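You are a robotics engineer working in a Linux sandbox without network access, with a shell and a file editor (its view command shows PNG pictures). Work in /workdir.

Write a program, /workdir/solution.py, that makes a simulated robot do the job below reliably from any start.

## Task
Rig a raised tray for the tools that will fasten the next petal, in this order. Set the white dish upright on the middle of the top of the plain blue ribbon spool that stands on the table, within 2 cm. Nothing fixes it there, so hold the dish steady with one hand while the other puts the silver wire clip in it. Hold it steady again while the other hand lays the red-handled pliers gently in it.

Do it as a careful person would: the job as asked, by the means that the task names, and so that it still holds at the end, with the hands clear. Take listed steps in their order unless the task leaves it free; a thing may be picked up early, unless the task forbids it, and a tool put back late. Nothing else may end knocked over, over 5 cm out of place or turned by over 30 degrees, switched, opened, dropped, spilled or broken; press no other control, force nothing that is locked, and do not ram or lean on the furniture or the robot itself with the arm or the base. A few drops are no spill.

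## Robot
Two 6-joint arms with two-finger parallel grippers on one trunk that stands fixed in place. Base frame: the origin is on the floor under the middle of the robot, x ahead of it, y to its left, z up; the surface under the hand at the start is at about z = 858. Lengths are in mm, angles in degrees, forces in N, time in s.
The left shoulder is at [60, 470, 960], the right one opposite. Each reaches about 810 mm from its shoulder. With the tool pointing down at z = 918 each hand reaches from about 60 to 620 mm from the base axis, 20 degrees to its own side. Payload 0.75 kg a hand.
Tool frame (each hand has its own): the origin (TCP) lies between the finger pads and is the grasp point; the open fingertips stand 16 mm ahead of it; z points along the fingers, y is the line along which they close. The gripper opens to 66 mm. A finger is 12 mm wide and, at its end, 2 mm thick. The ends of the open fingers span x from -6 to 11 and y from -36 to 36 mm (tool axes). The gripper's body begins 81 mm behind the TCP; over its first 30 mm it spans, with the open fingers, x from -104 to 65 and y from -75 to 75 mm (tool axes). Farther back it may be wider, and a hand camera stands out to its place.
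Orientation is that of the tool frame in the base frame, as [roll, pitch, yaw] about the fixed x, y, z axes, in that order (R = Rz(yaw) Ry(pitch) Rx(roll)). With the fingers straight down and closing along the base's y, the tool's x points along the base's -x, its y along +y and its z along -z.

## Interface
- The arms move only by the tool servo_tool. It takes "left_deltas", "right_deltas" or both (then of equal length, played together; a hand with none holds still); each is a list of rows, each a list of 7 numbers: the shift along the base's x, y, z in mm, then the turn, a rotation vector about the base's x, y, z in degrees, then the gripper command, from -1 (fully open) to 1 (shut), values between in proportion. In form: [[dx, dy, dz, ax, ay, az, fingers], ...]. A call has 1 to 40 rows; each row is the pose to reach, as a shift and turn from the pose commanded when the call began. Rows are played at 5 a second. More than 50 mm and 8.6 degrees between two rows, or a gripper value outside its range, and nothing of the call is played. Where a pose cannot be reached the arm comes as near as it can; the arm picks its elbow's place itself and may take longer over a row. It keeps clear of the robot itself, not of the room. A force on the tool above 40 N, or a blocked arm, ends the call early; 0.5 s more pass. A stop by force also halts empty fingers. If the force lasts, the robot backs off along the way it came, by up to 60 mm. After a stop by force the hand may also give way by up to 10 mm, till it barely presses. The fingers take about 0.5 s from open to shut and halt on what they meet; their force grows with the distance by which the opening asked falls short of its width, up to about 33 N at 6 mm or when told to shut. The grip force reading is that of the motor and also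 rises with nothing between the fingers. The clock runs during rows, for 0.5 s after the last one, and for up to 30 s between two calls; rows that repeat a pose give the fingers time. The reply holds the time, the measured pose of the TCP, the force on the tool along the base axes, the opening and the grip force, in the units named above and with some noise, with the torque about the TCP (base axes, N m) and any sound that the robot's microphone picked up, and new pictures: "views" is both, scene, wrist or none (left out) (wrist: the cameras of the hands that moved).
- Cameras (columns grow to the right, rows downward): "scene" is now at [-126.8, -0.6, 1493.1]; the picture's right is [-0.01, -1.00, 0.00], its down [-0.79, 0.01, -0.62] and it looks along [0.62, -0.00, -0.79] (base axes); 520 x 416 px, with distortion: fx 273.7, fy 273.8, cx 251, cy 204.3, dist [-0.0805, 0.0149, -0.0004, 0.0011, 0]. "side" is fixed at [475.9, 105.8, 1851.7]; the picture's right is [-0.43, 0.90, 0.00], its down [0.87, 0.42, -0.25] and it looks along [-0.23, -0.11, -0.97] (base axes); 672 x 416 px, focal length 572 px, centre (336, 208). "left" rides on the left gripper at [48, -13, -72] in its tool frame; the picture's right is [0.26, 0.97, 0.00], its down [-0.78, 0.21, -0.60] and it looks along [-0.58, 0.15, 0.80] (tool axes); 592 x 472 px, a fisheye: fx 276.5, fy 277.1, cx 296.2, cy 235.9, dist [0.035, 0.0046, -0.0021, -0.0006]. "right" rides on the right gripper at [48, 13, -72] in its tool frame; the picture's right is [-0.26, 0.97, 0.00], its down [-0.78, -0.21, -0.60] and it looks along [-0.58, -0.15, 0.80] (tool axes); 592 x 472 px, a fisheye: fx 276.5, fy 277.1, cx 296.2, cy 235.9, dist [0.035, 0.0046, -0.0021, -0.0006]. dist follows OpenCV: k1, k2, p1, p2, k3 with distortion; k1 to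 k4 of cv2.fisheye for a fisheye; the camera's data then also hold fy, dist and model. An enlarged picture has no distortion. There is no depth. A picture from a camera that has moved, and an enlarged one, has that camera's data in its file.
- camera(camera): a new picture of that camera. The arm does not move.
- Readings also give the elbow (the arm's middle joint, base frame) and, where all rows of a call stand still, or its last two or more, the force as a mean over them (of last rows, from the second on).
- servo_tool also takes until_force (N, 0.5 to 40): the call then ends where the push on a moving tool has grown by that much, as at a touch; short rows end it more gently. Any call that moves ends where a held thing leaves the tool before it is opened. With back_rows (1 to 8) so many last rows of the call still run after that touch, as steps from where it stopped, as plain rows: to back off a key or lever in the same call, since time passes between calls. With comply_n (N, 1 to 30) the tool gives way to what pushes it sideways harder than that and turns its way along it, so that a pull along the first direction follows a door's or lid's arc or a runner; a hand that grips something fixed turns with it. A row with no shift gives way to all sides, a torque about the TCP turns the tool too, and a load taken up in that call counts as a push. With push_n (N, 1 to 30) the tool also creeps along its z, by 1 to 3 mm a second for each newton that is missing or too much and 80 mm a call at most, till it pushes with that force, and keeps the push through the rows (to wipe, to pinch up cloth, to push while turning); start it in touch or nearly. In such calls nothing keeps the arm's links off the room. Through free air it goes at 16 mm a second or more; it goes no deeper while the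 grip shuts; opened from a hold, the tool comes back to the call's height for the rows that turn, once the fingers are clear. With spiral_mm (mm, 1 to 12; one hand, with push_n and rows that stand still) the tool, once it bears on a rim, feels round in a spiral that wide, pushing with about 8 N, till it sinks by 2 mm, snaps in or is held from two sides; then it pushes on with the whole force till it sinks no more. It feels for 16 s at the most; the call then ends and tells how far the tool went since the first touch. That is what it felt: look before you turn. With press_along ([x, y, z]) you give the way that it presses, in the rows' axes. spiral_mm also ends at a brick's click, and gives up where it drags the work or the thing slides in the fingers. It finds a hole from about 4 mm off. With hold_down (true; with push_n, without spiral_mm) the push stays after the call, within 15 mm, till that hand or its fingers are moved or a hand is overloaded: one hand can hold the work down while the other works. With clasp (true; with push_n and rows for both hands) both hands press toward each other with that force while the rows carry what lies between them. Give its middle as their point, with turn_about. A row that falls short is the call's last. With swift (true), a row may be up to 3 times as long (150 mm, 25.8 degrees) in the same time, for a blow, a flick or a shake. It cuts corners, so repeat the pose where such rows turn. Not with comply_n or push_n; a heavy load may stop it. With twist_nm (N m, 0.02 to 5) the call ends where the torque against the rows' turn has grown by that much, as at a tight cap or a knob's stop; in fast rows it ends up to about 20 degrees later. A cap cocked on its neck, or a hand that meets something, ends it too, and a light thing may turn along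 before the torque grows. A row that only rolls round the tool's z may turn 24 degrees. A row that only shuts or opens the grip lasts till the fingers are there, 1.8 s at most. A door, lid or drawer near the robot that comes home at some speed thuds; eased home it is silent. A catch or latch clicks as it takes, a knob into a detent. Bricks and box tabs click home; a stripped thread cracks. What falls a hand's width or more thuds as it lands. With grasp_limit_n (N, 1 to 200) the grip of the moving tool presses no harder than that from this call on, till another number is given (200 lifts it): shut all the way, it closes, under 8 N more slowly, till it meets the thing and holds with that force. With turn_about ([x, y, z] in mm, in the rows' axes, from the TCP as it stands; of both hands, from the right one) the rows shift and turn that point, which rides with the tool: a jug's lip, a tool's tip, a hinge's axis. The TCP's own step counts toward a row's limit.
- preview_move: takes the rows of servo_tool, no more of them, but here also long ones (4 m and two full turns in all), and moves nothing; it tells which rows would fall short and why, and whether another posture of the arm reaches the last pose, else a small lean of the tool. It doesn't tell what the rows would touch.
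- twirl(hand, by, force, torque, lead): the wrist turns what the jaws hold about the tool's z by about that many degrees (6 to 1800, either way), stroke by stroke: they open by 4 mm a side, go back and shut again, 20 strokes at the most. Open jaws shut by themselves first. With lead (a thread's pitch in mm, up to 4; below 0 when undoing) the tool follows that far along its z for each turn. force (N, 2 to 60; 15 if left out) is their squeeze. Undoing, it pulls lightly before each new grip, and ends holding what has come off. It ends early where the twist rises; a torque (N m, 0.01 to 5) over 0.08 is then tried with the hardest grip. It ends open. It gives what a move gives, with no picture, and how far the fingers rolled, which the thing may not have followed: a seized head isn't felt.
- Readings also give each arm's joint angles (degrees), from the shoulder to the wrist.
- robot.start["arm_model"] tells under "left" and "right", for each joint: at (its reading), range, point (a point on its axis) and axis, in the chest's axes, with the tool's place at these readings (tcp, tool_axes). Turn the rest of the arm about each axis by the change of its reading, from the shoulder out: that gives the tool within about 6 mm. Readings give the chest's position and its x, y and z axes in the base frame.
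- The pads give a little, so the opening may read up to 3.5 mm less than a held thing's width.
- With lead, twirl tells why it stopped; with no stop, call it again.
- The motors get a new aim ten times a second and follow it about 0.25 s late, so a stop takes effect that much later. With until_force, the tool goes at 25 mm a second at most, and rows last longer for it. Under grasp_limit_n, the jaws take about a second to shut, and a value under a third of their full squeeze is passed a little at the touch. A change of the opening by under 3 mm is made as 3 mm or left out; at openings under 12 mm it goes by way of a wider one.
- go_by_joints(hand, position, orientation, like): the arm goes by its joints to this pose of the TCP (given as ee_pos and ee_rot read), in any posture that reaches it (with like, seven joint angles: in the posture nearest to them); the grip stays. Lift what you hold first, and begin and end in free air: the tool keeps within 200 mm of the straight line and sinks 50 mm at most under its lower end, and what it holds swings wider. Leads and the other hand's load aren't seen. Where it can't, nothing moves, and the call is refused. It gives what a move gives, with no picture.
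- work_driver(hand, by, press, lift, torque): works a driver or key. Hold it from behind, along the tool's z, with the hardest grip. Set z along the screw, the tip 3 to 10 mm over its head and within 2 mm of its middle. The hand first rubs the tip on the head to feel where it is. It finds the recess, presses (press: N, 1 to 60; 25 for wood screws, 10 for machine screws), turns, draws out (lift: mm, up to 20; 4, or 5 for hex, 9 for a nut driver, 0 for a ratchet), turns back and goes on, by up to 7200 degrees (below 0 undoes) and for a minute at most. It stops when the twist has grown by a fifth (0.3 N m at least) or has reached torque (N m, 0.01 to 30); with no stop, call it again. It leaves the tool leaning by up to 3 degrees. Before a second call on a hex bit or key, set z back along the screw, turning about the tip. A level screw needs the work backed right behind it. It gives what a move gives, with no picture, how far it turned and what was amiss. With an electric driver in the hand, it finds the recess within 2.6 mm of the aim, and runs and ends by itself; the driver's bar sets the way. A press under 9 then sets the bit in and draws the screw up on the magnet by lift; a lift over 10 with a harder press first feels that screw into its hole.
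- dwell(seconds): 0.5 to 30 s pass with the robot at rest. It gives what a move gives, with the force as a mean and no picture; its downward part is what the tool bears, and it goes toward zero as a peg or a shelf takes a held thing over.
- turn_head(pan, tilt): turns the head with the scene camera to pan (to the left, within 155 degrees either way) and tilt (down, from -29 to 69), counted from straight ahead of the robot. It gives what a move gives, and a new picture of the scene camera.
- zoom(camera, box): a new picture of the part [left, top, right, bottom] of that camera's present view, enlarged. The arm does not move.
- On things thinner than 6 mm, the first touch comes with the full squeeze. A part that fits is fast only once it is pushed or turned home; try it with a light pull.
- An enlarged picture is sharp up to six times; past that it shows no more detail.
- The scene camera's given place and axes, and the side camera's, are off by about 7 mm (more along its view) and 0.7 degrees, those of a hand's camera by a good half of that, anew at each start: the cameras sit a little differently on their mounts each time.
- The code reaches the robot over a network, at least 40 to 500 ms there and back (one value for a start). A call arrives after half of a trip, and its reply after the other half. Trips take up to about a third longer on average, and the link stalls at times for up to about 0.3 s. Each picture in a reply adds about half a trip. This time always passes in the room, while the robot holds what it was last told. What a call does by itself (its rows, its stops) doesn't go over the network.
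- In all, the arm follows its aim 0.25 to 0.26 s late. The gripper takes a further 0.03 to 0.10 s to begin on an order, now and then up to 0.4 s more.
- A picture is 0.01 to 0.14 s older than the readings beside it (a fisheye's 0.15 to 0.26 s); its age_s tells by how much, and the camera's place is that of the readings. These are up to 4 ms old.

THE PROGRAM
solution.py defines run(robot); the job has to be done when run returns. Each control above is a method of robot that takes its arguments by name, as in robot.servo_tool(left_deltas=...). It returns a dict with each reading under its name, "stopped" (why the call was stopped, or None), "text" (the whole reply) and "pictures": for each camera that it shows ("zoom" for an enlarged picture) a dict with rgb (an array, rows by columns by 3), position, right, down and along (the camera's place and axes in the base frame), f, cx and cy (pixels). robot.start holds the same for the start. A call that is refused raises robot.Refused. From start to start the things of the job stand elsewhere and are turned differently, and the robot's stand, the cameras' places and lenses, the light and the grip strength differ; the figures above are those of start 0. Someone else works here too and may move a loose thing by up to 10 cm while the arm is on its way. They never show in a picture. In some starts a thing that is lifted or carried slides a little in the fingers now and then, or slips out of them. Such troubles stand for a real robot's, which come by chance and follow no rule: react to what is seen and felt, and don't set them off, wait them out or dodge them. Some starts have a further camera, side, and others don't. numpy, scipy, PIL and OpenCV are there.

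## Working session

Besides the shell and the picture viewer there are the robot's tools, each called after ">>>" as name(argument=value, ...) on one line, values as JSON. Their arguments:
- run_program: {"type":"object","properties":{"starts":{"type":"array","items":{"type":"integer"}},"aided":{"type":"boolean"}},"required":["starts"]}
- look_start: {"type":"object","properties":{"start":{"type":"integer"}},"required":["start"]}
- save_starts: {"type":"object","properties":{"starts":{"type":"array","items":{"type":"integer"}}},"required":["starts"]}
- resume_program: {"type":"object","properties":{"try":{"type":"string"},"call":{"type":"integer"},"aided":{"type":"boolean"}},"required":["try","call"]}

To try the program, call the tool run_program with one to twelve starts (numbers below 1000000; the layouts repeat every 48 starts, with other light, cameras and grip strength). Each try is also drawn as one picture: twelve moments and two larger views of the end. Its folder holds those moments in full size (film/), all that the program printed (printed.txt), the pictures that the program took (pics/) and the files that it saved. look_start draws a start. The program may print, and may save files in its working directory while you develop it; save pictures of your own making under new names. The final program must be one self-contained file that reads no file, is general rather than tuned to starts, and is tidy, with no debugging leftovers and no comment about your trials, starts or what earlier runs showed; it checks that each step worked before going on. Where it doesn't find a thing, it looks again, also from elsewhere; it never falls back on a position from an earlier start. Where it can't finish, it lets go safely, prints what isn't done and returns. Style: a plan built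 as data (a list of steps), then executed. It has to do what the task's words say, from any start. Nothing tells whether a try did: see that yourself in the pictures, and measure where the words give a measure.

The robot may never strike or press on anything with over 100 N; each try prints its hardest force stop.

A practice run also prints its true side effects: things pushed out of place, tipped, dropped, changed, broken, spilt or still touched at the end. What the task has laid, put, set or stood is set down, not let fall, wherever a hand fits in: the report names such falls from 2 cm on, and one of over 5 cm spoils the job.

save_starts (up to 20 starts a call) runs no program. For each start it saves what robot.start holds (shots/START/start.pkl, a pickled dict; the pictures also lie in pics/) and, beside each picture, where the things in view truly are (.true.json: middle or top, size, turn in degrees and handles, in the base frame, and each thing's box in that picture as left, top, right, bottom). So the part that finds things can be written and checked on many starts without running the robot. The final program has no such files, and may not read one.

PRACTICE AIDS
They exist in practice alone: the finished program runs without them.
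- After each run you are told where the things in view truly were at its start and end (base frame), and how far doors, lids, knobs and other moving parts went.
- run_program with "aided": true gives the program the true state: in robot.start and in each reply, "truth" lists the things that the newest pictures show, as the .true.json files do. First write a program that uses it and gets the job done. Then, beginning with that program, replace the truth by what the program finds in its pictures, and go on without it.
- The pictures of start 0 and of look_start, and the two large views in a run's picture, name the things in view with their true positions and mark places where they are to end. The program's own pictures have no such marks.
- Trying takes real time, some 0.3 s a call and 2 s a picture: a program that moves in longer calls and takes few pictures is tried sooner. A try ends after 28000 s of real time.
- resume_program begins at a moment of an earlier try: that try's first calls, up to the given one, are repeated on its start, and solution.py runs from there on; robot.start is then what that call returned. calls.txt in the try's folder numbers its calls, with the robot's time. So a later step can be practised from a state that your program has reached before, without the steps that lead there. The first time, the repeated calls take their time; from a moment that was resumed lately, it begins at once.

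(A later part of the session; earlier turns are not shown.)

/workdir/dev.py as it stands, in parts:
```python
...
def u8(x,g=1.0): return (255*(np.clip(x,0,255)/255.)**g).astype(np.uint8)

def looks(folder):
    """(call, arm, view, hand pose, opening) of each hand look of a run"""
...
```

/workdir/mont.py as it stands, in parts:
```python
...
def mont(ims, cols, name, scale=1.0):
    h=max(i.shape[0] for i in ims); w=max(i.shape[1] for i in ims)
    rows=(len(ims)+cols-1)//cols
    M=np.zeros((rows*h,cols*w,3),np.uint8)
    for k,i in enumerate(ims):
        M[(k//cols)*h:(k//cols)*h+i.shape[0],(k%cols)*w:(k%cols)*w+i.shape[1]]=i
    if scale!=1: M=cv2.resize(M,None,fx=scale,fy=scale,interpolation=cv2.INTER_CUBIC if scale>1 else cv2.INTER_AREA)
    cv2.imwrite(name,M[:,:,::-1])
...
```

View /workdir/runs/013_start0/film.png

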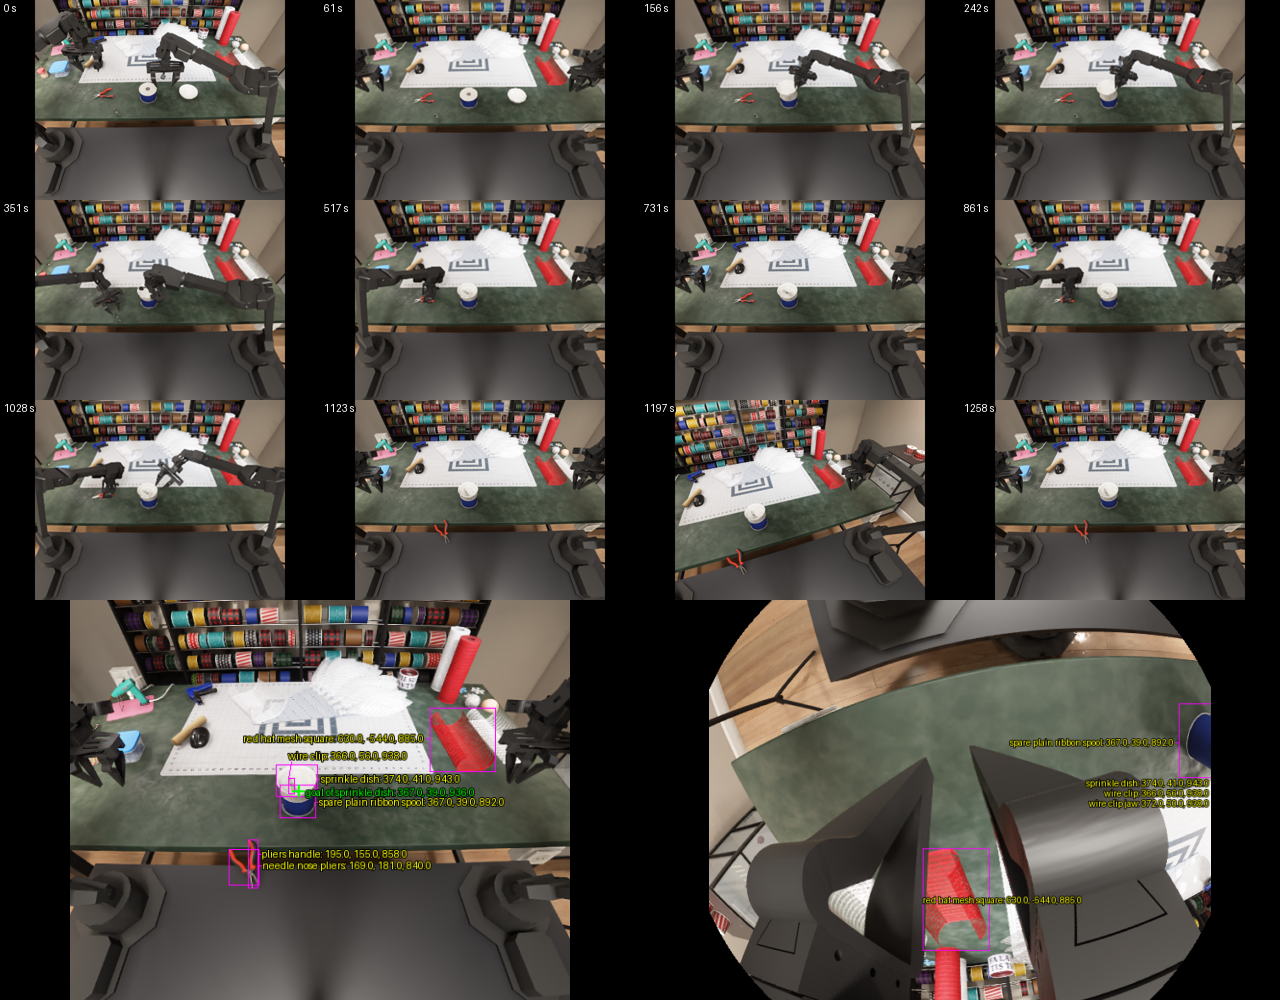

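```bash
cd /workdir; cut -c1-200 runs/013_start0/dev.txt | grep -v outline | awk '$1>=175 && $1<=232'; echo ......; cut -c1-200 runs/013_start0/dev.txt | grep -v outline | awk '$1>=385 && $1<=450' | grep -v "  match"
```

```text
175   481     move right by 47/0 to [322.7  15.8 994.6] err [-0.4  0.5 -4.1] 0.5 ease 44 w 18.8
175   481 > survey
176   488     move right by 460/69 to [ 270. -430. 1088.] err [-0.2 -0.2 14.3] 2.3 ease 53 w 18.8
180   490     find_dish = <[383.2  47.4 927.3] y-0 t0.5> 
181   490     find_covered_spool = <[388.   41.5 854.1] y0 t0.5> 
181   490   spool <[384.4  41.4 858. ] y0 t0.0> dish <[384.4  47.4 926. ] y0 t0.0> off 6.0 head [ 13.5   1.1 -16.8]
182   490     shows_pliers_in = False 
182   490     shows_clip_in = True 
182   490 > choose_way pliers
182   490       match (<[390.  340.  864.5] y108 t0.0>, 0.65)
182   490     fit_pliers = (<[390.2 341.3 864.5] y109 t0.0>, 0.84) 
182   490     direct = Move(-2.7 left z=[0.67, 0.0, -0.74] f0 goal=<[384.8  43.5 948.5] y-84 t17.5> [228.0, 0.0, 35.0]) (3.0s)
182   490 > take_tool pliers
184   507     move left by 237/116 to [399.6 314.7 941.2] err [ 2.1  0.1 -5.3] 1.6 ease 12 w 63.6
185   507     look left <[401.7 314.8 936. ] y-71 t136.5> w 63.6
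185   507       match (<[392.7 343.8 864.5] y108 t0.0>, 0.63)
185   507     fit_pliers = (<[393.1 340.7 866.2] y109 t0.0>, 0.87) 
185   507     sight <[393.1 340.7 864.5] y109 t0.0> shift [18.6  3.2 -1.6] miss [ -0.9  -0.2 -58.   -0.7   1.5  -0.5]
186   511     move left by 28/2 to [402.2 314.  906.2] err [-2.4 -0.8  0.2] 0.3 ease 25 w 63.6
187   511     look left <[399.8 313.2 906.5] y-71 t137.8> w 63.6
187   511       match (<[393.1 338.2 864.5] y108 t0.0>, 0.70)
187   511     fit_pliers = (<[392.5 338.3 864. ] y109 t0.0>, 0.88) 
187   511     sight <[392.5 338.3 864.5] y109 t0.0> shift [18.6  3.2 -1.1] miss [ -2.1  -1.3 -30.7  -0.2   0.2   0.1]
188   515     move left by 20/0 to [401.7 311.6 887.2] err [-0.9  0.1 -0.6] 0.4 ease 25 w 63.6
191   522     feel left lim 28.0 drift [0.4 0. ] 0.0/6 7.2/5 14.0/6 14.3/8
191   522     -> True
192   522     look left <[401.2 311.7 876.2] y-71 t138.2> w 63.6
192   522       match (<[395.  330.8 864.5] y108 t0.0>, 0.53)
192   522     fit_pliers = (<[395.  333.1 865. ] y106 t0.0>, 0.78) 
192   522     sight <[395.  333.1 864.5] y106 t0.0> shift [18.6  3.2  2.2] miss [-5.9 -0.   0.5  0.2 -0.2 -2.7]
193   526     move left by 31/3 to [402.9 306.  906.2] err [ 0.2 -2.1 -1.3] 0.5 ease 28 w 63.6
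194   526     look left <[403.1 303.9 904.9] y-74 t138.1> w 63.6
194   526       match (<[390.  343.1 864.5] y108 t0.0>, 0.72)
194   526     fit_pliers = (<[390.4 342.2 865.8] y108 t0.0>, 0.87) 
194   526     sight <[390.4 342.2 864.5] y108 t0.0> shift [18.6  3.2  0.9] miss [ 12.2   0.2 -27.4  -0.5  -0.1   1.7]
195   530     move left by 20/2 to [399.1 315.4 887.2] err [-1.2  1.6  0.2] 0.2 ease 25 w 63.6
198   538     feel left lim 28.0 drift [0.4 0.4] 0.0/5 7.1/6 13.1/8 13.3/8
198   538     -> True
199   538     look left <[398.3 317.4 876.2] y-71 t137.9> w 63.5
199   538       match (<[395.4 332.2 864.5] y108 t0.0>, 0.56)
199   538     fit_pliers = (<[393.8 334.1 865.4] y107 t0.0>, 0.79) 
199   538     sight <[393.8 334.1 864.5] y107 t0.0> shift [18.6  3.2  2.1] miss [-10.9  -0.6   0.9   0.4   0.1  -1.2]
200   542     move left by 33/1 to [402.1 307.2 906.2] err [ 0.9 -1.8 -1.5] 0.5 ease 26 w 63.6
201   542     look left <[403.  305.4 904.7] y-73 t138.1> w 63.6
201   542       match (<[388.8 346.6 864.5] y108 t0.0>, 0.71)
201   542     fit_pliers = (<[390.5 342.6 865.7] y108 t0.0>, 0.87) 
201   542     sight <[390.5 342.6 864.5] y108 t0.0> shift [18.6  3.2  0.9] miss [ 11.    0.5 -27.2  -0.4  -0.1   1.1]
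202   545     move left by 20/1 to [399.2 315.8 887.2] err [-0.3  0.9  1.8] 0.1 ease 26 w 63.6
205   553     feel left lim 28.0 drift [-0.2  0.6] 0.0/6 7.4/5 14.7/6 14.9/6
205   553     -> True
206   553     look left <[398.7 317.3 876.2] y-72 t137.9> w 63.4
206   553       match (<[395.5 332.6 864.5] y108 t0.0>, 0.58)
206   553     fit_pliers = (<[394.4 333.4 866.1] y107 t0.0>, 0.78) 
206   553     sight <[394.4 333.4 864.5] y107 t0.0> shift [18.6  3.2  1.3] miss [-11.5  -0.5   1.6   0.1   0.1  -1.5]
206   553 PRINT Trouble: the fingers do not get round the pliers.
206   553 > let_go_safely
208   559     move left by 34/0 to [399.2 315.8 908.2] err [ 1.8 -1.6 -1.1] 0.3 ease 27 w 63.5
208   559 > survey
209   568     move left by 252/113 to [ 270.  430. 1088.] err [ 0.7 -0.5  7.7] 1.6 ease 50 w 63.5
213   569     find_dish = <[383.1  47.3 927.5] y-0 t0.5> 
214   569     find_covered_spool = <[388.4  41.6 853.5] y0 t0.5> 
214   569   spool <[384.3  41.4 858. ] y0 t0.0> dish <[384.4  47.5 926. ] y0 t0.0> off 6.1 head [ 13.5   1.1 -16.8]
215   569     shows_pliers_in = False 
215   569     shows_clip_in = True 
215   569 > choose_way pliers
215   569       match (<[390.  340.  864.5] y108 t0.0>, 0.65)
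215   569     fit_pliers = (<[389.9 341.  864.5] y110 t0.0>, 0.84) 
215   569     direct = Move(-2.7 left z=[0.67, 0.0, -0.74] f0 goal=<[384.8  43.5 948.5] y-84 t17.5> [228.0, 0.0, 35.0]) (2.9s)
215   569 > take_tool pliers
216   585     move left by 232/115 to [399.5 314.4 941.2] err [-1.   0.4 -8.2] 1.6 ease 11 w 63.5
217   585     look left <[398.5 314.8 933. ] y-71 t136.8> w 63.5
217   585       match (<[392.4 343.5 864.5] y108 t0.0>, 0.64)
217   585     fit_pliers = (<[392.7 341.7 866. ] y108 t0.0>, 0.87) 
217   585     sight <[392.7 341.7 864.5] y108 t0.0> shift [18.6  3.2 -0.2] miss [ -0.8  -2.9 -55.3  -1.    1.2  -1.2]
218   588     move left by 25/2 to [401.5 315.  906.2] err [-1.2  0.8  0.4] 0.5 ease 26 w 63.5
219   588     look left <[400.3 315.8 906.6] y-71 t137.7> w 63.5
219   588       match (<[392.7 339.2 864.5] y108 t0.0>, 0.70)
219   588     fit_pliers = (<[392.4 339.  864.6] y108 t0.0>, 0.87) 
219   588     sight <[392.4 339.  864.5] y108 t0.0> shift [18.6  3.2 -0.3] miss [ -3.7   0.2 -30.3  -0.2   0.3  -0.4]
220   592     move left by 20/0 to [401.3 312.2 887.2] err [-0.2 -0.5  0.7] 0.3 ease 25 w 63.5
223   600     feel left lim 28.0 drift [-0.1 -0.1] 0.0/5 6.7/5 14.1/6 14.7/6
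223   600     -> True
224   600     look left <[401.  311.6 876.2] y-71 t138.0> w 63.5
224   600       match (<[394.9 331.5 864.5] y108 t0.0>, 0.54)
224   600     fit_pliers = (<[395.  333.4 865.2] y106 t0.0>, 0.79) 
224   600     sight <[395.  333.4 864.5] y106 t0.0> shift [18.6  3.2  2. ] miss [-5.6 -0.4  0.7  0.3 -0.  -2.5]
225   603     move left by 31/3 to [402.9 306.3 906.2] err [ 0.8 -0.6 -0.9] 0.6 ease 28 w 63.5
226   603     look left <[403.7 305.7 905.3] y-74 t138.5> w 63.5
226   603       match (<[390.  343.4 864.5] y108 t0.0>, 0.73)
226   603     fit_pliers = (<[390.8 341.2 866. ] y108 t0.0>, 0.88) 
226   603     sight <[390.8 341.2 864.5] y108 t0.0> shift [18.6  3.2  0.5] miss [  9.6   1.3 -27.6  -0.4  -0.5   2. ]
227   607     move left by 19/2 to [399.5 314.4 887.2] err [-0.7 -0.4  0.6] 0.2 ease 25 w 63.5
230   615     feel left lim 28.0 drift [0.1 0.5] 0.0/5 7.3/5 13.3/6 14.1/7
230   615     -> True
231   615     look left <[398.9 314.5 876.2] y-72 t137.9> w 63.4
231   615       match (<[393.3 333.7 864.5] y108 t0.0>, 0.58)
231   615     fit_pliers = (<[393.2 334.5 865.8] y108 t0.0>, 0.79) 
231   615     sight <[393.2 334.5 864.5] y108 t0.0> shift [18.6  3.2  1.8] miss [-7.4 -0.7  1.3  0.3  0.1 -0.3]
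232   618     move left by 32/0 to [401.8 307.7 906.2] err [ 0.5 -2.3 -2.4] 0.2 ease 25 w 63.5
......
385   992     move left by 231/115 to [399.4 314.5 941.2] err [-0.9  0.5 -7.8] 1.7 ease 12 w 63.7
386   992     look left <[398.5 315.  933.4] y-71 t136.5> w 63.7
386   992     fit_pliers = (<[391.9 343.7 865.8] y108 t0.0>, 0.87) 
386   992     sight <[391.9 343.7 864.5] y108 t0.0> shift [18.6  3.2  0.8] miss [  1.1  -2.5 -55.9  -0.9   1.5  -1.7]
387   996     move left by 26/2 to [400.5 316.8 906.2] err [-1.5  1.4  1. ] 0.3 ease 28 w 63.7
388   996     look left <[399.  318.2 907.2] y-72 t137.7> w 63.7
388   996     fit_pliers = (<[392.2 339.  866. ] y109 t0.0>, 0.87) 
388   996     sight <[392.2 339.  864.5] y109 t0.0> shift [18.6  3.2 -0.6] miss [ -6.3  -0.2 -29.5  -0.1   0.3   0.8]
389   999     move left by 20/1 to [401.2 312.3 887.2] err [-0.2 -0.4 -0.7] 0.4 ease 25 w 63.7
392  1007       TRUE pliers (369.0, 312.0, 864.0) 99.0 0
393  1010     feel left lim 28.0 drift [ 2.6 -2.9] 0.0/3 5.5/5 10.6/9 13.9/9 14.0/8
393  1010     -> True
394  1010     look left <[403.6 309.  876.2] y-70 t138.7> w 63.7
394  1010     fit_pliers = (<[396.6 331.9 865.3] y108 t0.0>, 0.78) 
394  1010     sight <[396.6 331.9 864.5] y108 t0.0> shift [18.6  3.2  2.3] miss [-4.3 -0.2  0.8  0.9 -0.7 -1.5]
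395  1016       TRUE pliers (372.0, 314.0, 864.0) 109.0 0
395  1016 SOUND ['heard: thud']
395  1016     shut left 48.9 moved [ 0.4  0.7 -0.2] force [0.4, -0.4, 7.2]
396  1018       TRUE pliers (372.0, 312.0, 895.0) 109.0 1
396  1018     move left by 32/0 to [404.  309.7 907.3] err [ 0.5 -1.7 -1.5] 0.8 ease 25 w 48.8
397  1018     look left <[404.5 308.  905.8] y-71 t139.1> w 48.8
397  1018     fit_pliers = (<[395.  334.5 895.5] y109 t0.6>, 0.82) 
397  1018 > hold_dish
397  1018 > pinch_dish right (228.00, False, 35.00)
398  1021       TRUE pliers (373.0, 312.0, 895.0) 109.0 1
399  1028       TRUE pliers (374.0, 312.0, 897.0) 108.0 1
399  1028     move right by 431/51 to [ 365.1  -22.3 1011.6] err [  1.7  -0.3 -17.5] 2.2 ease 91 w 27.8
400  1028     look right <[366.8 -22.6 994.1] y151 t140.8> w 27.8
400  1028     find_dish = <[382.   31.7 917. ] y-0 t6.9> 
400  1028     correct right seen-true [ -2.4 -15.8  -9. ] tilt 6.9 now [13.3  4.3  3.4] [ 3.7 -3.  -0.5]
401  1031       TRUE pliers (374.0, 312.0, 898.0) 108.0 1
401  1031     move right by 17/5 to [362.5 -15.7 981.1] err [ 0.  -0.9  0.4] 0.4 ease 86 w 27.8
402  1031     look right <[362.5 -16.7 981.5] y152 t140.7> w 27.8
402  1031     find_dish = <[383.6  44.8 925.6] y0 t2.6> 
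402  1031     correct right seen-true [-0.8 -2.6 -0.4] tilt 2.6 now [13.1  9.3  5.9] [ 1.3 -4.1 -0.4]
403  1035       TRUE pliers (374.0, 311.0, 899.0) 108.0 1
403  1035     move right by 11/3 to [360.1  -9.8 973.5] err [ 0.5 -0.5 -1.6] 0.3 ease 95 w 27.8
404  1038     move right by 23/0 to [354.4   4.4 955. ] err [-0.4 -0.6  2.2] 0.2 ease 90 w 27.8
405  1042       TRUE dish (374.0, 40.0, 945.0) -129.0 4
405  1042       TRUE clip (371.0, 45.0, 941.0) 45.0 4
405  1042       TRUE pliers (375.0, 311.0, 900.0) 108.0 1
405  1042     shut right 3.8 moved [ 0.1  1.8 -0.8] force [-8.5, -9.0, 0.2]
405  1042 > lay_tool pliers
406  1052       TRUE dish (375.0, 40.0, 945.0) -129.0 4
406  1052       TRUE clip (372.0, 45.0, 941.0) 45.0 4
406  1052       TRUE pliers (368.0, 216.0, 921.0) 29.0 47
407  1054       TRUE pliers (370.0, 207.0, 926.0) 20.0 47
407  1054     move left by 122/101 to [392.4 191.5 947.2] err [ 0.7  0.5 -5.6] 1.4 ease 79 w 47.4
408  1059       TRUE pliers (370.0, 204.0, 1061.0) 19.0 46
408  1059     move left by 136/1 to [ 392.4  191.5 1077.2] err [ 0.8 -2.2 -0.6] 0.6 ease 30 w 47.2
409  1068       TRUE pliers (377.0, 71.0, 1022.0) -83.0 21
410  1070       TRUE pliers (376.0, 63.0, 1022.0) -87.0 18
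410  1070     move left by 125/101 to [ 381.8   66.9 1055.4] err [ -0.8  -1.  -11.2] 2.1 ease 87 w 46.9
411  1072       TRUE dish (375.0, 41.0, 945.0) -129.0 4
411  1072       TRUE pliers (377.0, 65.0, 992.0) -86.0 17
411  1072     move left by 31/2 to [ 381.8   66.9 1013.4] err [-0.1  1.6  0.5] 0.1 ease 86 w 46.8
412  1072     look left <[ 381.7   68.5 1013.9] y96 t157.1> w 46.8
412  1072     fit_pliers = (<[384.6  44.7 995.5] y-84 t16.5>, 0.85) 
412  1072     follow_dish = None 
413  1076       TRUE pliers (377.0, 65.0, 976.0) -86.0 18
413  1076     move left by 18/1 to [381.9  67.  995.7] err [-0.7  0.2  1.9] 0.4 ease 84 w 46.7
414  1079       TRUE dish (375.0, 41.0, 944.0) -129.0 2
414  1079       TRUE clip (366.0, 54.0, 940.0) 23.0 2
414  1079       TRUE pliers (375.0, 73.0, 961.0) -93.0 24
414  1079     move left by 18/0 to [381.9  67.  979.3] err [-0.8 -1.5  5. ] 0.8 ease 78 w 33.2
415  1081       TRUE dish (374.0, 41.0, 943.0) -129.0 2
415  1081       TRUE pliers (375.0, 73.0, 960.0) -93.0 24
415  1081     feel left lim 24.0 drift [-0.1  0. ] 0.0/8 0.4/8
415  1081     -> True
416  1088       TRUE clip (366.0, 57.0, 940.0) 18.0 2
416  1088       TRUE pliers (169.0, 181.0, 840.0) -146.0 155
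416  1088 SOUND ['heard: thud']
417  1090       TRUE dish (375.0, 41.0, 943.0) -129.0 2
417  1090     move left by 23/1 to [ 381.9   67.  1006.7] err [ 1.2  1.5 -3.5] 0.7 ease 87 w 52.0
418  1097     move left by 388/85 to [ 270.  430. 1088.] err [0.4 1.9 9.1] 1.3 ease 50 w 52.0
418  1097 > release_dish
419  1100       TRUE dish (374.0, 41.0, 943.0) -129.0 0
419  1100       TRUE clip (366.0, 56.0, 938.0) 18.0 0
420  1104     move right by 43/0 to [364.4 -20.5 987.3] err [-0.7 -1.5 -4.7] 1.6 ease 94 w 18.5
420  1104 > survey
421  1111     move right by 432/53 to [ 270. -430. 1088.] err [ 0.3  0.6 14. ] 2.2 ease 45 w 18.5
425  1112     find_dish = <[389.2  43.3 927.5] y-0 t0.5> 
426  1112     find_covered_spool = <[387.7  41.5 854.5] y0 t0.5> 
426  1112   spool <[384.5  41.3 858. ] y0 t0.0> dish <[390.4  43.3 926. ] y0 t0.0> off 6.2 head [ 13.5   1.1 -16.8]
427  1112     shows_pliers_in = False 
427  1112     shows_clip_in = True 
428  1112     shows_pliers_in = False 
428  1112 > choose_way pliers
434  1123     fit_pliers = (<[279.6 178.9 864.5] y-7 t0.0>, 0.56) 
441  1135     move left by 180/36 to [ 330.  280. 1023.] err [ 1.9 -1.3 -4.7] 1.2 ease 99 w 52.0
442  1135     look left <[ 331.9  278.7 1018.3] y145 t171.1> w 52.0
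442  1135     fit_pliers = (<[206.  150.7 865.4] y-133 t0.0>, 0.60) 
443  1140     move left by 168/12 to [ 500.  280. 1023.] err [ 0.7 -1.4 -5.1] 0.2 ease 93 w 52.0
444  1140     look left <[ 500.7  278.6 1017.9] y157 t170.2> w 52.0
445  1144     move left by 179/17 to [ 500.  100. 1023.] err [ 0.7 -0.3 -4.1] 0.2 ease 20 w 52.0
446  1144     look left <[ 500.7   99.7 1018.9] y140 t170.1> w 52.0
447  1149     move left by 156/15 to [ 350.   60. 1023.] err [1.1 1.4 0.6] 0.4 ease 82 w 52.0
448  1149     look left <[ 351.1   61.4 1023.6] y125 t170.1> w 52.0
449  1156     move left by 383/56 to [ 270.  430. 1088.] err [-0.9  1.2 13.2] 1.6 ease 50 w 52.0
450  1160     move right by 181/35 to [ 330. -280. 1023.] err [ 4.3 -0.1 -5. ] 1.0 ease 95 w 18.5
```

```bash
cd /workdir; cat mont.py; cat dev.py; ls runs/013_start0/pics | head -80 | tr '\n' ' '; ls runs/013_start0/ runs/013_start0/film; sed -n 390,420p runs/013_start0/calls.txt | cut -c1-200
```

```text
import sys, pickle, numpy as np, cv2
def mont(ims, cols, name, scale=1.0):
    h=max(i.shape[0] for i in ims); w=max(i.shape[1] for i in ims)
    rows=(len(ims)+cols-1)//cols
    M=np.zeros((rows*h,cols*w,3),np.uint8)
    for k,i in enumerate(ims):
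        M[(k//cols)*h:(k//cols)*h+i.shape[0],(k%cols)*w:(k%cols)*w+i.shape[1]]=i
    if scale!=1: M=cv2.resize(M,None,fx=scale,fy=scale,interpolation=cv2.INTER_CUBIC if scale>1 else cv2.INTER_AREA)
    cv2.imwrite(name,M[:,:,::-1])
if __name__=='__main__':
    ims=[]
    for s in range(12):
        d=pickle.load(open(f'shots/{s}/start.pkl','rb'))
        im=d['pictures']['scene']['rgb'][:300].copy()
        cv2.putText(im,str(s),(5,20),0,0.7,(255,255,0),2)
        ims.append(im)
    mont(ims,3,'v/a.png')
import pickle,json,glob,time,sys,os
TRACE=[]
for f in sorted(glob.glob('/workdir/src/[1-9]*.py')): exec(compile(open(f).read(),f,'exec'))
np.set_printoptions(linewidth=200,suppress=True,precision=1)
from mont import mont
def lastrun(): return sorted(glob.glob('/workdir/runs/*'))[-1]
def u8(x,g=1.0): return (255*(np.clip(x,0,255)/255.)**g).astype(np.uint8)

def looks(folder):
    """(call, arm, view, hand pose, opening) of each hand look of a run"""
    log=pickle.load(open(folder+'/log.pkl','rb'))
    if isinstance(log,dict): log=log['looks']
    files=[f for f in sorted(glob.glob(folder+'/pics/*.png')) if ('_left' in f or '_right' in f) and '/000_' not in f]
    out=[]
    for (n,arm,vp,free,hp,w),f in zip(log,files):
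        assert arm in f,(arm,f)
        d=json.load(open(f[:-4]+'.json')); d['rgb']=cv2.imread(f)[:,:,::-1].copy()
        d=fixpic(d)
        v=View(d); v.pose=Pose(*vp); v.free=(np.unpackbits(free)[:v.free.size].reshape(v.free.shape)*255).astype(np.uint8)
        out.append((n,arm,v,Pose(*hp),w))
    return out
def fixpic(d): return d
000_left.json 000_left.png 000_right.json 000_right.png 000_scene.json 000_scene.png 000_side.json 000_side.png 004_scene.json 004_scene.png 005_zoom.json 005_zoom.png 006_zoom.json 006_zoom.png 007_zoom.json 007_zoom.png 010_left.json 010_left.png 012_left.json 012_left.png 015_zoom.json 015_zoom.png 018_right.json 018_right.png 020_right.json 020_right.png 023_zoom.json 023_zoom.png 027_right.json 027_right.png 030_scene.json 030_scene.png 031_zoom.json 031_zoom.png 032_zoom.json 032_zoom.png 033_zoom.json 033_zoom.png 036_right.json 036_right.png 038_right.json 038_right.png 045_right.json 045_right.png 052_right.json 052_right.png 057_zoom.json 057_zoom.png 064_right.json 064_right.png 069_zoom.json 069_zoom.png 076_right.json 076_right.png 081_zoom.json 081_zoom.png 095_scene.json 095_scene.png 096_zoom.json 096_zoom.png 097_zoom.json 097_zoom.png 098_zoom.json 098_zoom.png 101_right.json 101_right.png 104_right.json 104_right.png 110_right.json 110_right.png 116_right.json 116_right.png 118_right.json 118_right.png 127_scene.json 127_scene.png 128_zoom.json 128_zoom.png 129_zoom.json 129_zoom.png runs/013_start0/:
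calls.txt
dev.txt
film
film.png
log.pkl
pics
printed.txt
solution.py

runs/013_start0/film:
00_0s.png
01_61s.png
02_156s.png
03_242s.png
04_351s.png
05_517s.png
06_731s.png
07_861s.png
08_1028s.png
09_1123s.png
10_1197s.png
11_1258s.png
390 1001.9 s servo_tool
391 1004.4 s servo_tool
392 1006.9 s servo_tool
393 1009.5 s servo_tool
394 1009.9 s camera
395 1015.6 s servo_tool
396 1018.4 s servo_tool
397 1018.8 s camera
398 1020.9 s servo_tool
399 1028.0 s servo_tool
400 1028.5 s camera
401 1031.3 s servo_tool
402 1031.7 s camera
403 1035.1 s servo_tool
404 1038.0 s servo_tool
405 1042.2 s servo_tool
406 1051.6 s servo_tool
407 1054.3 s servo_tool
408 1058.8 s servo_tool
409 1067.7 s servo_tool
410 1070.3 s servo_tool
411 1072.4 s servo_tool
412 1072.8 s camera
413 1075.9 s servo_tool
414 1078.6 s servo_tool
415 1081.2 s servo_tool
416 1087.7 s servo_tool
417 1090.5 s servo_tool
418 1096.8 s servo_tool
419 1099.8 s servo_tool
420 1103.5 s servo_tool
```

```bash
cd /workdir; cut -c1-200 runs/013_start22/dev.txt | grep -v outline | grep -v "  match"
```

```text
  0     0 > survey
  1     4       TRUE dish (333.0, -215.0, 875.0) -179.0 0
  1     4       TRUE spool (424.0, 99.0, 892.0) -175.0 0
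  1     4       TRUE clip (318.0, 15.0, 863.0) 95.0 0
  1     4       TRUE pliers (379.0, 301.0, 864.0) 97.0 0
  1     4     move left by 281/1 to [ 270.  430. 1088.] err [-0.9  0.9  4.5] 0.4 ease 51 w 66.0
  2    10     move right by 367/1 to [ 270. -430. 1088.] err [ 0.2 -1.5  6.3] 0.8 ease 51 w 66.0
  6    11     find_bare_spool = <[431.2  94.2 872. ] y0 t1.0> 
  6    11     find_dish = <[ 348.5 -217.   863. ] y0 t1.0> 
  6    11   spool <[443.6  96.3 858. ] y0 t0.0> dish <[ 348.5 -217.   858. ] y0 t0.0> off 327.4 head [ 12.4   2.1 -14. ]
  6    11 > gauge_hands
  7    17     move left by 325/53 to [ 433.9  161.6 1016.9] err [ 0.7 -1.1 -9.1] 0.9 ease 57 w 66.0
  8    17     look left <[ 434.6  160.5 1007.8] y136 t150.7> w 66.0
  9    20     move left by 80/1 to [ 378.1  104.3 1016.9] err [-0.2  0.4  0.9] 0.4 ease 57 w 66.0
 10    20     look left <[ 377.9  104.7 1017.8] y136 t150.3> w 66.0
 10    20     finger_offset = [ 2.4 -3.1 -2.1] 
 10    20     find_bare_spool = <[423.5  98.4 857.6] y-0 t0.9> 
 10    20     find_bare_spool = <[423.5  98.9 856.7] y-0 t0.9> 
 10    20     correct left seen-true [-20.1   2.6  -1.3] tilt 0.9 now [18.3 -4.1  0.9] [ 0.6 -0.6 -0.3]
 11    26     move left by 360/53 to [ 270.  430. 1088.] err [ 1.4  0.2 10.6] 1.6 ease 48 w 66.0
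 12    26     find_bare_spool = <[443.7  96.4 857.9] y0 t1.0> 
 13    33     move right by 502/63 to [ 447.3   30.4 1016.9] err [  1.2   1.4 -14.7] 1.1 ease 22 w 66.0
 14    33     look right <[ 448.5   31.8 1002.2] y-124 t151.0> w 66.0
 15    36     move right by 82/1 to [ 381.1   75.3 1016.9] err [ 0.2 -0.1 -6.5] 0.9 ease 22 w 66.0
 16    36     look right <[ 381.3   75.2 1010.4] y-124 t150.8> w 66.0
 16    36     finger_offset = [2.4 1.3 1.3] 
 16    36     find_bare_spool = <[419.3  93.5 858.6] y-0 t1.6> 
 16    36     find_bare_spool = <[420.9  95.  855.8] y-0 t1.9> 
 16    36     correct right seen-true [-22.7  -1.4  -2.2] tilt 1.9 now [17.2  1.6  0.7] [ 0.3 -1.8 -1.5]
 17    44     move right by 528/62 to [ 270. -430. 1088.] err [-1.3  0.5 13.3] 1.1 ease 46 w 66.0
 18    44     find_bare_spool = <[443.8  96.4 857.9] y0 t1.0> 
 18    44 > take_dish
 18    44     plan_dish = Move(-2.4 right z=[0.04, 0.4, -0.91] f0 goal=<[443.6  96.3 926. ] y-12 t0.0> [264.0, 0.0, 0.0]) 
 18    44 > pinch_dish right (264.00, False, 0.00)
 20    50     move right by 220/25 to [ 343.6 -287.5  951.4] err [-1.7 -0.9 -3.9] 1.0 ease 76 w 28.1
 21    50     look right <[ 341.9 -288.4  947.5] y174 t156.7> w 28.1
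 21    50     find_dish = <[ 352.6 -209.2  864. ] y-0 t3.1> 
 21    50     correct right seen-true [0. 0. 6.] tilt 3.1 now [19.1  5.8 -1.4] [-2.5 -0.7 -1.5]
 22    53     move right by 28/4 to [ 348.2 -275.2  919.3] err [0.4 0.5 0.2] 0.3 ease 60 w 28.1
 23    53     look right <[ 348.6 -274.7  919.5] y174 t155.7> w 28.1
 23    53     find_dish = <[ 353.8 -209.5  858.1] y0 t0.4> 
 23    53     correct right seen-true [0.  0.  0.1] tilt 0.4 now [19.4  5.6 -1.6] [-2.3 -0.3 -1.5]
 24    55     move right by 10/0 to [ 349.8 -271.5  910.2] err [ 0.3 -1.4  0. ] 0.4 ease 56 w 28.1
 25    58     move right by 25/0 to [ 350.8 -261.8  888.3] err [-0.4  0.6  0.2] 0.2 ease 47 w 28.1
 26    62       TRUE dish (332.0, -215.0, 875.0) -177.0 1
 26    62     shut right 4.1 moved [-1.  -0.1 -1.5] force [-1.6, -2.0, 3.4]
 27    65       TRUE dish (331.0, -216.0, 899.0) -177.0 2
 27    65     move right by 26/0 to [ 349.4 -261.3  913. ] err [-0.5 -0.7 -0.6] 0.3 ease 56 w 4.0
 28    65     look right <[ 348.9 -262.   912.4] y174 t156.2> w 4.0
 28    65     follow_dish = <[ 352.6 -211.9  882.5] y-0 t2.1> 
 28    65     inhand [264.0, 0.0, 0.0] centre [1.  0.2 0.5] tilt [ 0.9 -1.6]
 28    65 > set_dish
 29    69       TRUE dish (378.0, -60.0, 893.0) 177.0 1
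 29    69     move right by 160/6 to [ 389.4 -107.5  911.2] err [ 0.4 -1.1 -5.7] 0.9 ease 46 w 4.0
 30    72       TRUE dish (380.0, -57.0, 968.0) 176.0 1
 30    72     move right by 77/1 to [ 389.4 -107.5  982.8] err [ 1.1  2.4 -2.1] 0.3 ease 69 w 4.0
 31    76       TRUE dish (424.0, 96.0, 966.0) 170.0 1
 31    76     move right by 157/6 to [429.9  47.  981.3] err [-0.4  0.4 -3.9] 0.1 ease 33 w 4.0
 32    77       TRUE dish (424.0, 96.0, 965.0) 170.0 1
 32    77     move right by 1/0 to [429.9  47.  976.3] err [-0.3  0.5 -0.3] 0.1 ease 34 w 4.0
 33    77     look right <[429.6  47.5 976. ] y162 t154.4> w 4.0
 33    77     follow_dish = <[443.4  96.9 947.4] y-12 t0.2> 
 33    77     inhand [264.0, 0.0, 0.0] centre [0.9 0.2 0.2] tilt [ 0.9 -1.7]
 33    77     find_covered_spool = <[441.7  98.4 858.6] y-0 t1.4> 
 33    77     correct right seen-true [-1.9  2.1  0.6] tilt 0.0 now [21.3  3.5 -2.2] [-2.3 -0.3 -1.5]
 34    80       TRUE dish (421.0, 98.0, 956.0) 170.0 1
 34    80     move right by 9/0 to [429.9  46.9 966.5] err [-1.   0.5 -0.2] 0.3 ease 37 w 4.0
 35    80     look right <[428.8  47.4 966.3] y162 t154.5> w 4.0
 35    80     follow_dish = None 
 35    80     inhand [264.0, 0.0, 0.0] centre [0.9 0.2 0.2] tilt [ 0.9 -1.7]
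 35    80     find_covered_spool = <[444.1  96.6 857.7] y-0 t1.4> 
 35    80     correct right seen-true [ 0.5  0.2 -0.3] tilt 0.0 now [20.9  3.3 -1.9] [-2.3 -0.3 -1.5]
 36    82       TRUE dish (421.0, 97.0, 946.0) 170.0 1
 36    82     move right by 5/0 to [429.9  46.9 961.5] err [-1.7 -0.1 -4.4] 0.1 ease 38 w 4.0
 37    84       TRUE dish (421.0, 98.0, 944.0) 170.0 2
 38    86       TRUE dish (421.0, 98.0, 944.0) 170.0 3
 38    86     feel right lim 22.0 drift [0.4 0.2] 0.0/6 3.5/5 3.6/7
 38    86     -> True
 38    86 > release_dish
 39    90       TRUE dish (421.0, 99.0, 943.0) 170.0 0
 40    93     move right by 42/0 to [423.6  29.3 991.3] err [ 0.1  0.8 -6.9] 0.6 ease 45 w 21.0
 40    93 > survey
 41   100     move right by 496/31 to [ 270. -430. 1088.] err [-0.4 -0.3 19.8] 2.4 ease 48 w 21.0
 45   101     find_dish = <[440.7  97.8 924.3] y0 t1.2> 
 46   101     find_covered_spool = <[444.8  96.3 856.1] y0 t0.9> 
 46   101   spool <[442.7  96.5 858. ] y0 t0.0> dish <[438.6  97.1 926. ] y0 t0.0> off 4.1 head [ 12.4   2.1 -14. ]
 46   101 > choose_way clip
 46   101     fit_pliers = (<[404.5 323.6 864.5] y109 t0.0>, 0.84) 
 46   101     find_clip = <[343.   12.  863.5] y96 t0.0> 
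 46   101     direct = Move(-3.0 right z=[0.57, 0.0, -0.82] f0 goal=<[438.6  97.1 935.5] y60 t0.0> [24.0, 0.0, 35.0]) (3.9s)
 46   101 > take_tool clip
 48   117     move right by 474/100 to [343.6   5.9 941.6] err [ -0.9  -2.5 -10.2] 1.2 ease 53 w 40.0
 49   117     look right <[342.8   3.5 931.4] y-85 t145.3> w 40.0
 49   117     sight <[346.   17.  863.5] y96 t0.0> shift [20.9  3.3 -1.9] miss [  7.   -4.6 -54.8  -1.1  -0.3  -0.1]
 50   120     move right by 26/1 to [346.6  10.9 906.6] err [-0.5  0.4  0.1] 0.3 ease 45 w 40.0
 51   120     look right <[346.2  11.4 906.7] y-84 t145.0> w 40.0
 51   120     sight <[347.   17.  863.5] y96 t0.0> shift [20.9  3.3 -1.9] miss [ -0.6  -1.4 -30.1   0.2   0.   -0.2]
 52   123     move right by 19/0 to [347.6  10.9 887.6] err [-1.6 -1.5 -0.9] 0.2 ease 41 w 40.0
 54   127     feel right lim 28.0 drift [1.3 0.6] 0.0/5 7.4/11 7.5/7
 54   127     -> True
 55   127     look right <[347.4  10.1 876.6] y-84 t144.8> w 40.4
 55   127     sight <[348.   18.  863.5] y90 t0.0> shift [20.9  3.3 -4.5] miss [ 1.8 -0.6 -0.  -0.1  0.2 -5.8]
 57   132     feel right lim 12.0 drift [0. 0.] 0.0/8 0.0/8
 57   132     -> True
 58   134       TRUE clip (316.0, 15.0, 864.0) 93.0 0
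 58   134     shut right 9.6 moved [0.1 0.3 0. ] force [-6.1, -7.0, 5.6]
 59   137       TRUE clip (319.0, 14.0, 889.0) 94.0 1
 59   137     move right by 32/0 to [345.3  10.6 908.8] err [ 2.3 -0.7 -6.9] 0.9 ease 46 w 9.5
 60   137     look right <[347.6   9.9 901.9] y-84 t145.7> w 9.5
 60   137 > hold_dish
 60   137 > pinch_dish left (24.00, False, 35.00)
 61   139       TRUE clip (319.0, 15.0, 890.0) 94.0 1
 62   147       TRUE clip (320.0, 16.0, 894.0) 95.0 0
 62   147     move left by 363/125 to [ 484.6  153.  1011.6] err [  4.   -1.5 -10.9] 1.5 ease 61 w 28.1
 63   147     look left <[ 488.6  151.5 1000.7] y-52 t141.3> w 28.1
 63   147     find_dish = <[438.9  94.  924.7] y-0 t0.5> 
 63   147     correct left seen-true [ 0.3 -3.1 -1.3] tilt 0.5 now [17.3 -1.   2.6] [ 0.6 -1.2 -0.3]
 64   150       TRUE clip (320.0, 16.0, 895.0) 95.0 1
 64   150     move left by 23/1 to [484.3 146.  981.1] err [-2.4 -0.4 -1.4] 0.3 ease 66 w 28.1
 65   150     look left <[482.  145.6 979.7] y-52 t140.5> w 28.1
 65   150     find_dish = <[436.9  94.7 924.8] y0 t1.3> 
 65   150     correct left seen-true [-1.7 -2.5 -1.2] tilt 1.3 now [18.3  2.5  3.5] [-0.5 -1.9 -0.3]
 66   152       TRUE clip (320.0, 16.0, 896.0) 95.0 1
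 66   152     move left by 12/1 to [484.1 139.6 973.5] err [1.2 0.8 1.5] 0.4 ease 62 w 28.1
 67   154     move left by 2/0 to [484.1 139.6 973.5] err [ 1.1 -0.1 -0.4] 0.3 ease 62 w 28.1
 68   156       TRUE clip (320.0, 16.0, 897.0) 95.0 1
 68   156     move left by 24/0 to [483.5 124.2 955. ] err [-0.6 -0.2  1.4] 0.2 ease 63 w 28.1
 69   160       TRUE dish (422.0, 98.0, 943.0) 171.0 0
 69   160       TRUE clip (321.0, 17.0, 898.0) 95.0 1
 69   160     shut left 5.0 moved [ 0.7 -1.4 -1.6] force [-7.3, 4.1, 2.0]
 69   160 > lay_tool clip
 70   162       TRUE clip (338.0, 33.0, 894.0) 88.0 1
 70   162     move right by 24/7 to [366.3  28.1 911.1] err [-0.2 -0.7 -4.2] 0.3 ease 43 w 9.5
 71   165       TRUE clip (340.0, 37.0, 989.0) 88.0 2
 71   165     move right by 101/0 to [ 366.3   28.1 1007.8] err [ 0.5  3.5 -6. ] 1.1 ease 71 w 9.3
 72   169       TRUE clip (409.0, 99.0, 998.0) 58.0 2
 72   169     move right by 90/29 to [ 434.3   91.1 1007.3] err [-2.  -0.4  0.7] 1.4 ease 22 w 9.3
 73   171       TRUE clip (411.0, 100.0, 991.0) 58.0 2
 73   171     move right by 8/1 to [ 434.3   91.1 1000.3] err [ 0.9 -0.   0.7] 0.4 ease 24 w 9.3
 74   171     look right <[ 435.3   91.1 1001. ] y-120 t144.8> w 9.3
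 74   171     follow_dish = <[443.9  92.6 920.1] y-0 t2.4> 
 74   171     correct right seen-true [ 5.3 -4.5 -5.9] tilt 0.0 now [15.6  7.8  1.4] [-2.3 -0.3 -1.5]
 75   174       TRUE clip (415.0, 96.0, 964.0) 59.0 2
 75   174     move right by 25/0 to [434.3  91.1 982.3] err [ 0.7  0.4 -2.4] 0.5 ease 33 w 9.3
 76   176       TRUE clip (416.0, 93.0, 942.0) 59.0 1
 76   176     move right by 19/0 to [434.3  91.1 960.8] err [ 1.  -2.5 -2.8] 0.7 ease 39 w 9.5
 77   179       TRUE clip (416.0, 94.0, 938.0) 59.0 0
 78   181     feel right lim 24.0 drift [0.7 0.8] 0.0/1 3.7/9 3.7/8
 78   181     -> True
 80   189     move right by 39/2 to [434.3  91.1 993.3] err [ 0.2 -0.9  7.7] 0.6 ease 29 w 18.4
 81   196       TRUE dish (422.0, 97.0, 943.0) 171.0 0
 81   196     move right by 552/69 to [ 270. -430. 1088.] err [ 1.2 -1.3 16.9] 1.2 ease 50 w 18.4
 81   196 > release_dish
 83   203     move left by 44/0 to [484.5 151.1 987.3] err [-1.   2.  -8.6] 1.0 ease 62 w 21.0
 83   203 > survey
 84   211     move left by 366/124 to [ 270.  430. 1088.] err [-0.3 -0.9 13.1] 2.2 ease 47 w 21.0
 88   212     find_dish = <[439.4  95.8 925.9] y0 t1.1> 
 89   212     find_covered_spool = <[446.7  96.7 853.4] y0 t0.8> 
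 89   212   spool <[442.2  96.4 858. ] y0 t0.0> dish <[439.2  95.6 926. ] y0 t0.0> off 3.1 head [ 12.4   2.1 -14. ]
 90   212     shows_pliers_in = False 
 90   212     shows_clip_in = True 
 90   212 > choose_way pliers
 90   212     fit_pliers = (<[404.9 323.5 864.5] y108 t0.0>, 0.84) 
 90   212     direct = Move(-3.4 left z=[0.57, 0.0, -0.82] f0 goal=<[437.2  92.2 948.5] y-120 t20.1> [276.0, 1.0, 35.0]) 
 90   212 > take_tool pliers
 92   226     move left by 252/113 to [413.2 298.4 941.6] err [-1.  -0.2 -5.1] 1.8 ease 19 w 64.5
 93   226     look left <[412.2 298.3 936.5] y-73 t143.6> w 64.5
 93   226     fit_pliers = (<[403.1 336.2 866.1] y108 t0.0>, 0.87) 
 93   226     sight <[403.1 336.2 864.5] y108 t0.0> shift [18.3  2.5  1.9] miss [ 12.5  -2.9 -58.4  -0.8   1.4   0. ]
 94   229     move left by 31/2 to [411.1 311.1 906.6] err [-0.4  0.7 -0.5] 0.7 ease 32 w 64.5
 95   229     look left <[410.7 311.8 906. ] y-72 t144.4> w 64.5
 95   229     fit_pliers = (<[402.8 331.9 868.2] y108 t0.0>, 0.87) 
 95   229     sight <[402.8 331.9 864.5] y108 t0.0> shift [18.3  2.5 -1.8] miss [ -4.8   1.  -25.8  -0.3   0.6   0.7]
 96   232     move left by 16/1 to [411.2 306.9 887.6] err [-1.4 -0.1 -0.3] 0.4 ease 29 w 64.5
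 99   239     feel left lim 28.0 drift [-0.3 -0.2] 0.0/4 5.8/6 10.9/9 10.9/8
 99   239     -> True
100   239     look left <[409.6 306.6 876.6] y-71 t145.5> w 64.3
100   239     fit_pliers = (<[403.3 329.  865.8] y108 t0.0>, 0.87) 
100   239     sight <[403.3 329.  864.5] y108 t0.0> shift [18.3  2.5 -2.8] miss [-3.1 -1.   1.3  0.4 -0.5 -0.4]
101   245       TRUE pliers (378.0, 301.0, 864.0) 108.0 0
101   245 SOUND ['heard: thud']
101   245     shut left 39.8 moved [ 0.7  0.8 -0.6] force [6.2, -3.7, 8.8]
102   247       TRUE pliers (380.0, 299.0, 894.0) 107.0 0
102   247     move left by 32/0 to [410.3 307.4 906.7] err [ 1.4 -1.3 -2.2] 0.4 ease 30 w 39.8
103   247       TRUE pliers (380.0, 299.0, 895.0) 107.0 0
103   247     look left <[411.7 306.1 904.5] y-72 t145.0> w 39.8
103   247     fit_pliers = (<[401.7 327.6 895.9] y108 t1.3>, 0.85) 
103   247 > hold_dish
103   247 > pinch_dish right (276.00, True, 35.00)
105   258       TRUE pliers (381.0, 299.0, 897.0) 107.0 0
106   262       TRUE pliers (381.0, 298.0, 898.0) 107.0 0
106   262     move right by 491/179 to [ 413.8   27.9 1011.6] err [  1.9   0.6 -14.3] 2.1 ease 50 w 28.4
107   262     look right <[415.7  28.5 997.3] y-7 t142.3> w 28.4
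107   262     find_dish = <[441.5  94.9 920.3] y-0 t3.2> 
107   262     correct right seen-true [ 2.3 -0.8 -5.8] tilt 3.2 now [13.2  4.3  3.3] [ 0.9 -0.3 -1.5]
108   264       TRUE pliers (381.0, 298.0, 899.0) 107.0 0
108   264     move right by 20/2 to [419.7  31.6 981.1] err [ 0.5 -0.6 -0.6] 0.2 ease 51 w 28.4
109   264     look right <[420.2  31.  980.6] y-8 t140.1> w 28.4
109   264     find_dish = <[440.2  96.1 925.6] y-0 t1.0> 
109   264     correct right seen-true [ 1.1  0.5 -0.4] tilt 1.0 now [11.3  3.5  2.9] [ 1.3 -1.2 -1.5]
110   266     move right by 11/1 to [425.1  35.  973.5] err [-0.3  1.3 -0.6] 0.3 ease 53 w 28.4
111   269     move right by 23/0 to [438.1  43.2 955. ] err [ 0.2 -0.6  0.4] 0.2 ease 51 w 28.4
112   273       TRUE dish (424.0, 98.0, 943.0) 168.0 1
112   273       TRUE clip (418.0, 94.0, 939.0) 57.0 1
112   273       TRUE pliers (382.0, 298.0, 900.0) 107.0 0
112   273     shut right 3.5 moved [ 1.1  1.2 -0.1] force [-11.5, -18.4, 0.3]
112   273 > lay_tool pliers
113   281       TRUE dish (425.0, 98.0, 944.0) 168.0 2
113   281       TRUE clip (419.0, 95.0, 939.0) 57.0 2
113   281       TRUE pliers (389.0, 247.0, 927.0) 46.0 45
113   281     move left by 71/81 to [423.8 239.2 935. ] err [-1.9  0.9 -5.9] 1.6 ease 46 w 39.2
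114   285       TRUE clip (419.0, 95.0, 940.0) 57.0 2
114   285       TRUE pliers (395.0, 245.0, 1060.0) 41.0 40
114   285     move left by 136/6 to [ 423.8  239.2 1065. ] err [ 4.7 -1.4 -1.3] 0.3 ease 10 w 39.0
115   294       TRUE dish (425.0, 99.0, 944.0) 168.0 2
115   294       TRUE pliers (423.0, 167.0, 1039.0) -72.0 44
116   301       TRUE clip (420.0, 95.0, 940.0) 57.0 2
116   301       TRUE pliers (439.0, 103.0, 1026.0) -123.0 21
116   301     move left by 130/150 to [ 446.1  109.6 1052.2] err [  1.3  -1.9 -13.1] 3.9 ease 5 w 38.9
117   303       TRUE pliers (436.0, 108.0, 1004.0) -123.0 23
117   303     move left by 27/2 to [ 446.1  109.6 1011.9] err [-2.2  2.8  4.7] 0.4 ease 9 w 38.9
118   303     look left <[ 443.9  112.5 1016.6] y67 t160.7> w 38.9
118   303     fit_pliers = (<[ 433.5   95.6 1001. ] y-120 t19.8>, 0.83) 
118   303     follow_dish = None 
119   306       TRUE dish (425.0, 99.0, 944.0) 168.0 3
119   306       TRUE clip (420.0, 95.0, 940.0) 57.0 3
119   306       TRUE pliers (440.0, 109.0, 984.0) -123.0 15
119   306     move left by 24/0 to [447.5 108.9 993.6] err [-0.5  2.4  4.9] 0.4 ease 14 w 35.9
120   308       TRUE dish (426.0, 98.0, 944.0) 168.0 2
120   308       TRUE spool (424.0, 98.0, 892.0) -175.0 0
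120   308       TRUE clip (421.0, 95.0, 940.0) 57.0 2
120   308       TRUE pliers (441.0, 109.0, 973.0) -121.0 12
120   308     move left by 22/0 to [447.5 108.9 976.2] err [ 0.8  1.8 12. ] 1.4 ease 21 w 35.9
121   310       TRUE dish (427.0, 98.0, 944.0) 168.0 2
121   310       TRUE clip (421.0, 94.0, 940.0) 57.0 2
121   310       TRUE pliers (441.0, 109.0, 972.0) -121.0 12
121   310     feel left lim 24.0 drift [ 0.4 -0.1] 0.0/13 0.2/-4
121   310     -> True
122   316       TRUE clip (421.0, 94.0, 939.0) 57.0 2
122   316       TRUE pliers (443.0, 108.0, 960.0) -131.0 18
123   318       TRUE clip (421.0, 95.0, 939.0) 57.0 2
123   318     move left by 16/2 to [ 447.5  108.9 1004.6] err [-1.2 -3.8 -8.1] 0.9 ease 10 w 52.2
124   326       TRUE dish (426.0, 98.0, 944.0) 168.0 2
124   326     move left by 381/116 to [ 270.  430. 1088.] err [-2.3 -1.2 10.9] 1.8 ease 45 w 52.2
124   326 > release_dish
125   328       TRUE dish (426.0, 99.0, 943.0) 168.0 0
125   328       TRUE clip (421.0, 95.0, 938.0) 57.0 0
125   328       TRUE pliers (443.0, 108.0, 959.0) -131.0 17
126   332     move right by 45/0 to [415.4  28.9 987.3] err [-2.2  2.2 -4. ] 0.6 ease 55 w 18.5
126   332 > survey
128   345     move right by 494/180 to [ 270. -430. 1088.] err [ 1.2  0.3 19.9] 2.4 ease 49 w 18.5
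132   346     find_dish = <[442.8  97.  927. ] y0 t1.0> 
133   346     find_covered_spool = <[445.3  96.  855.7] y0 t0.9> 
133   346   spool <[442.8  96.  858. ] y0 t0.0> dish <[443.6  96.7 926. ] y0 t0.0> off 1.0 head [ 12.4   2.1 -14. ]
134   346     shows_pliers_in = True 
134   346     find_clip = None 
135   346     shows_pliers_in = True 
135   346 PRINT Done: the dish stands on the spool with the clip and the pliers in it.
```

```bash
cd /workdir; cat > show.py <<'EOF'
from dev import *
folder=sys.argv[1]; want=[int(a) for a in sys.argv[2:]]
ims=[]
for n,arm,v,hp,w in looks(folder):
    if n in want:
        im=u8(v.rgb,0.8).copy()
        cs,_=cv2.findContours(v.free,cv2.RETR_LIST,cv2.CHAIN_APPROX_NONE)
        cv2.drawContours(im,cs,-1,(0,255,0),1)
        cv2.putText(im,f'{n} {arm} w{w}',(5,20),0,0.6,(255,255,0),2); ims.append(im)
mont(ims,3 if len(ims)>4 else 2,'v/a.png',1.0 if len(ims)>4 else 1.3)
EOF
python3 show.py runs/013_start0 40 91 123 156 187 192 394 397 412; cp v/a.png v/b.png; python3 show.py runs/013_start22 35 74 100 103 118 95
```

```text
(no output)
```

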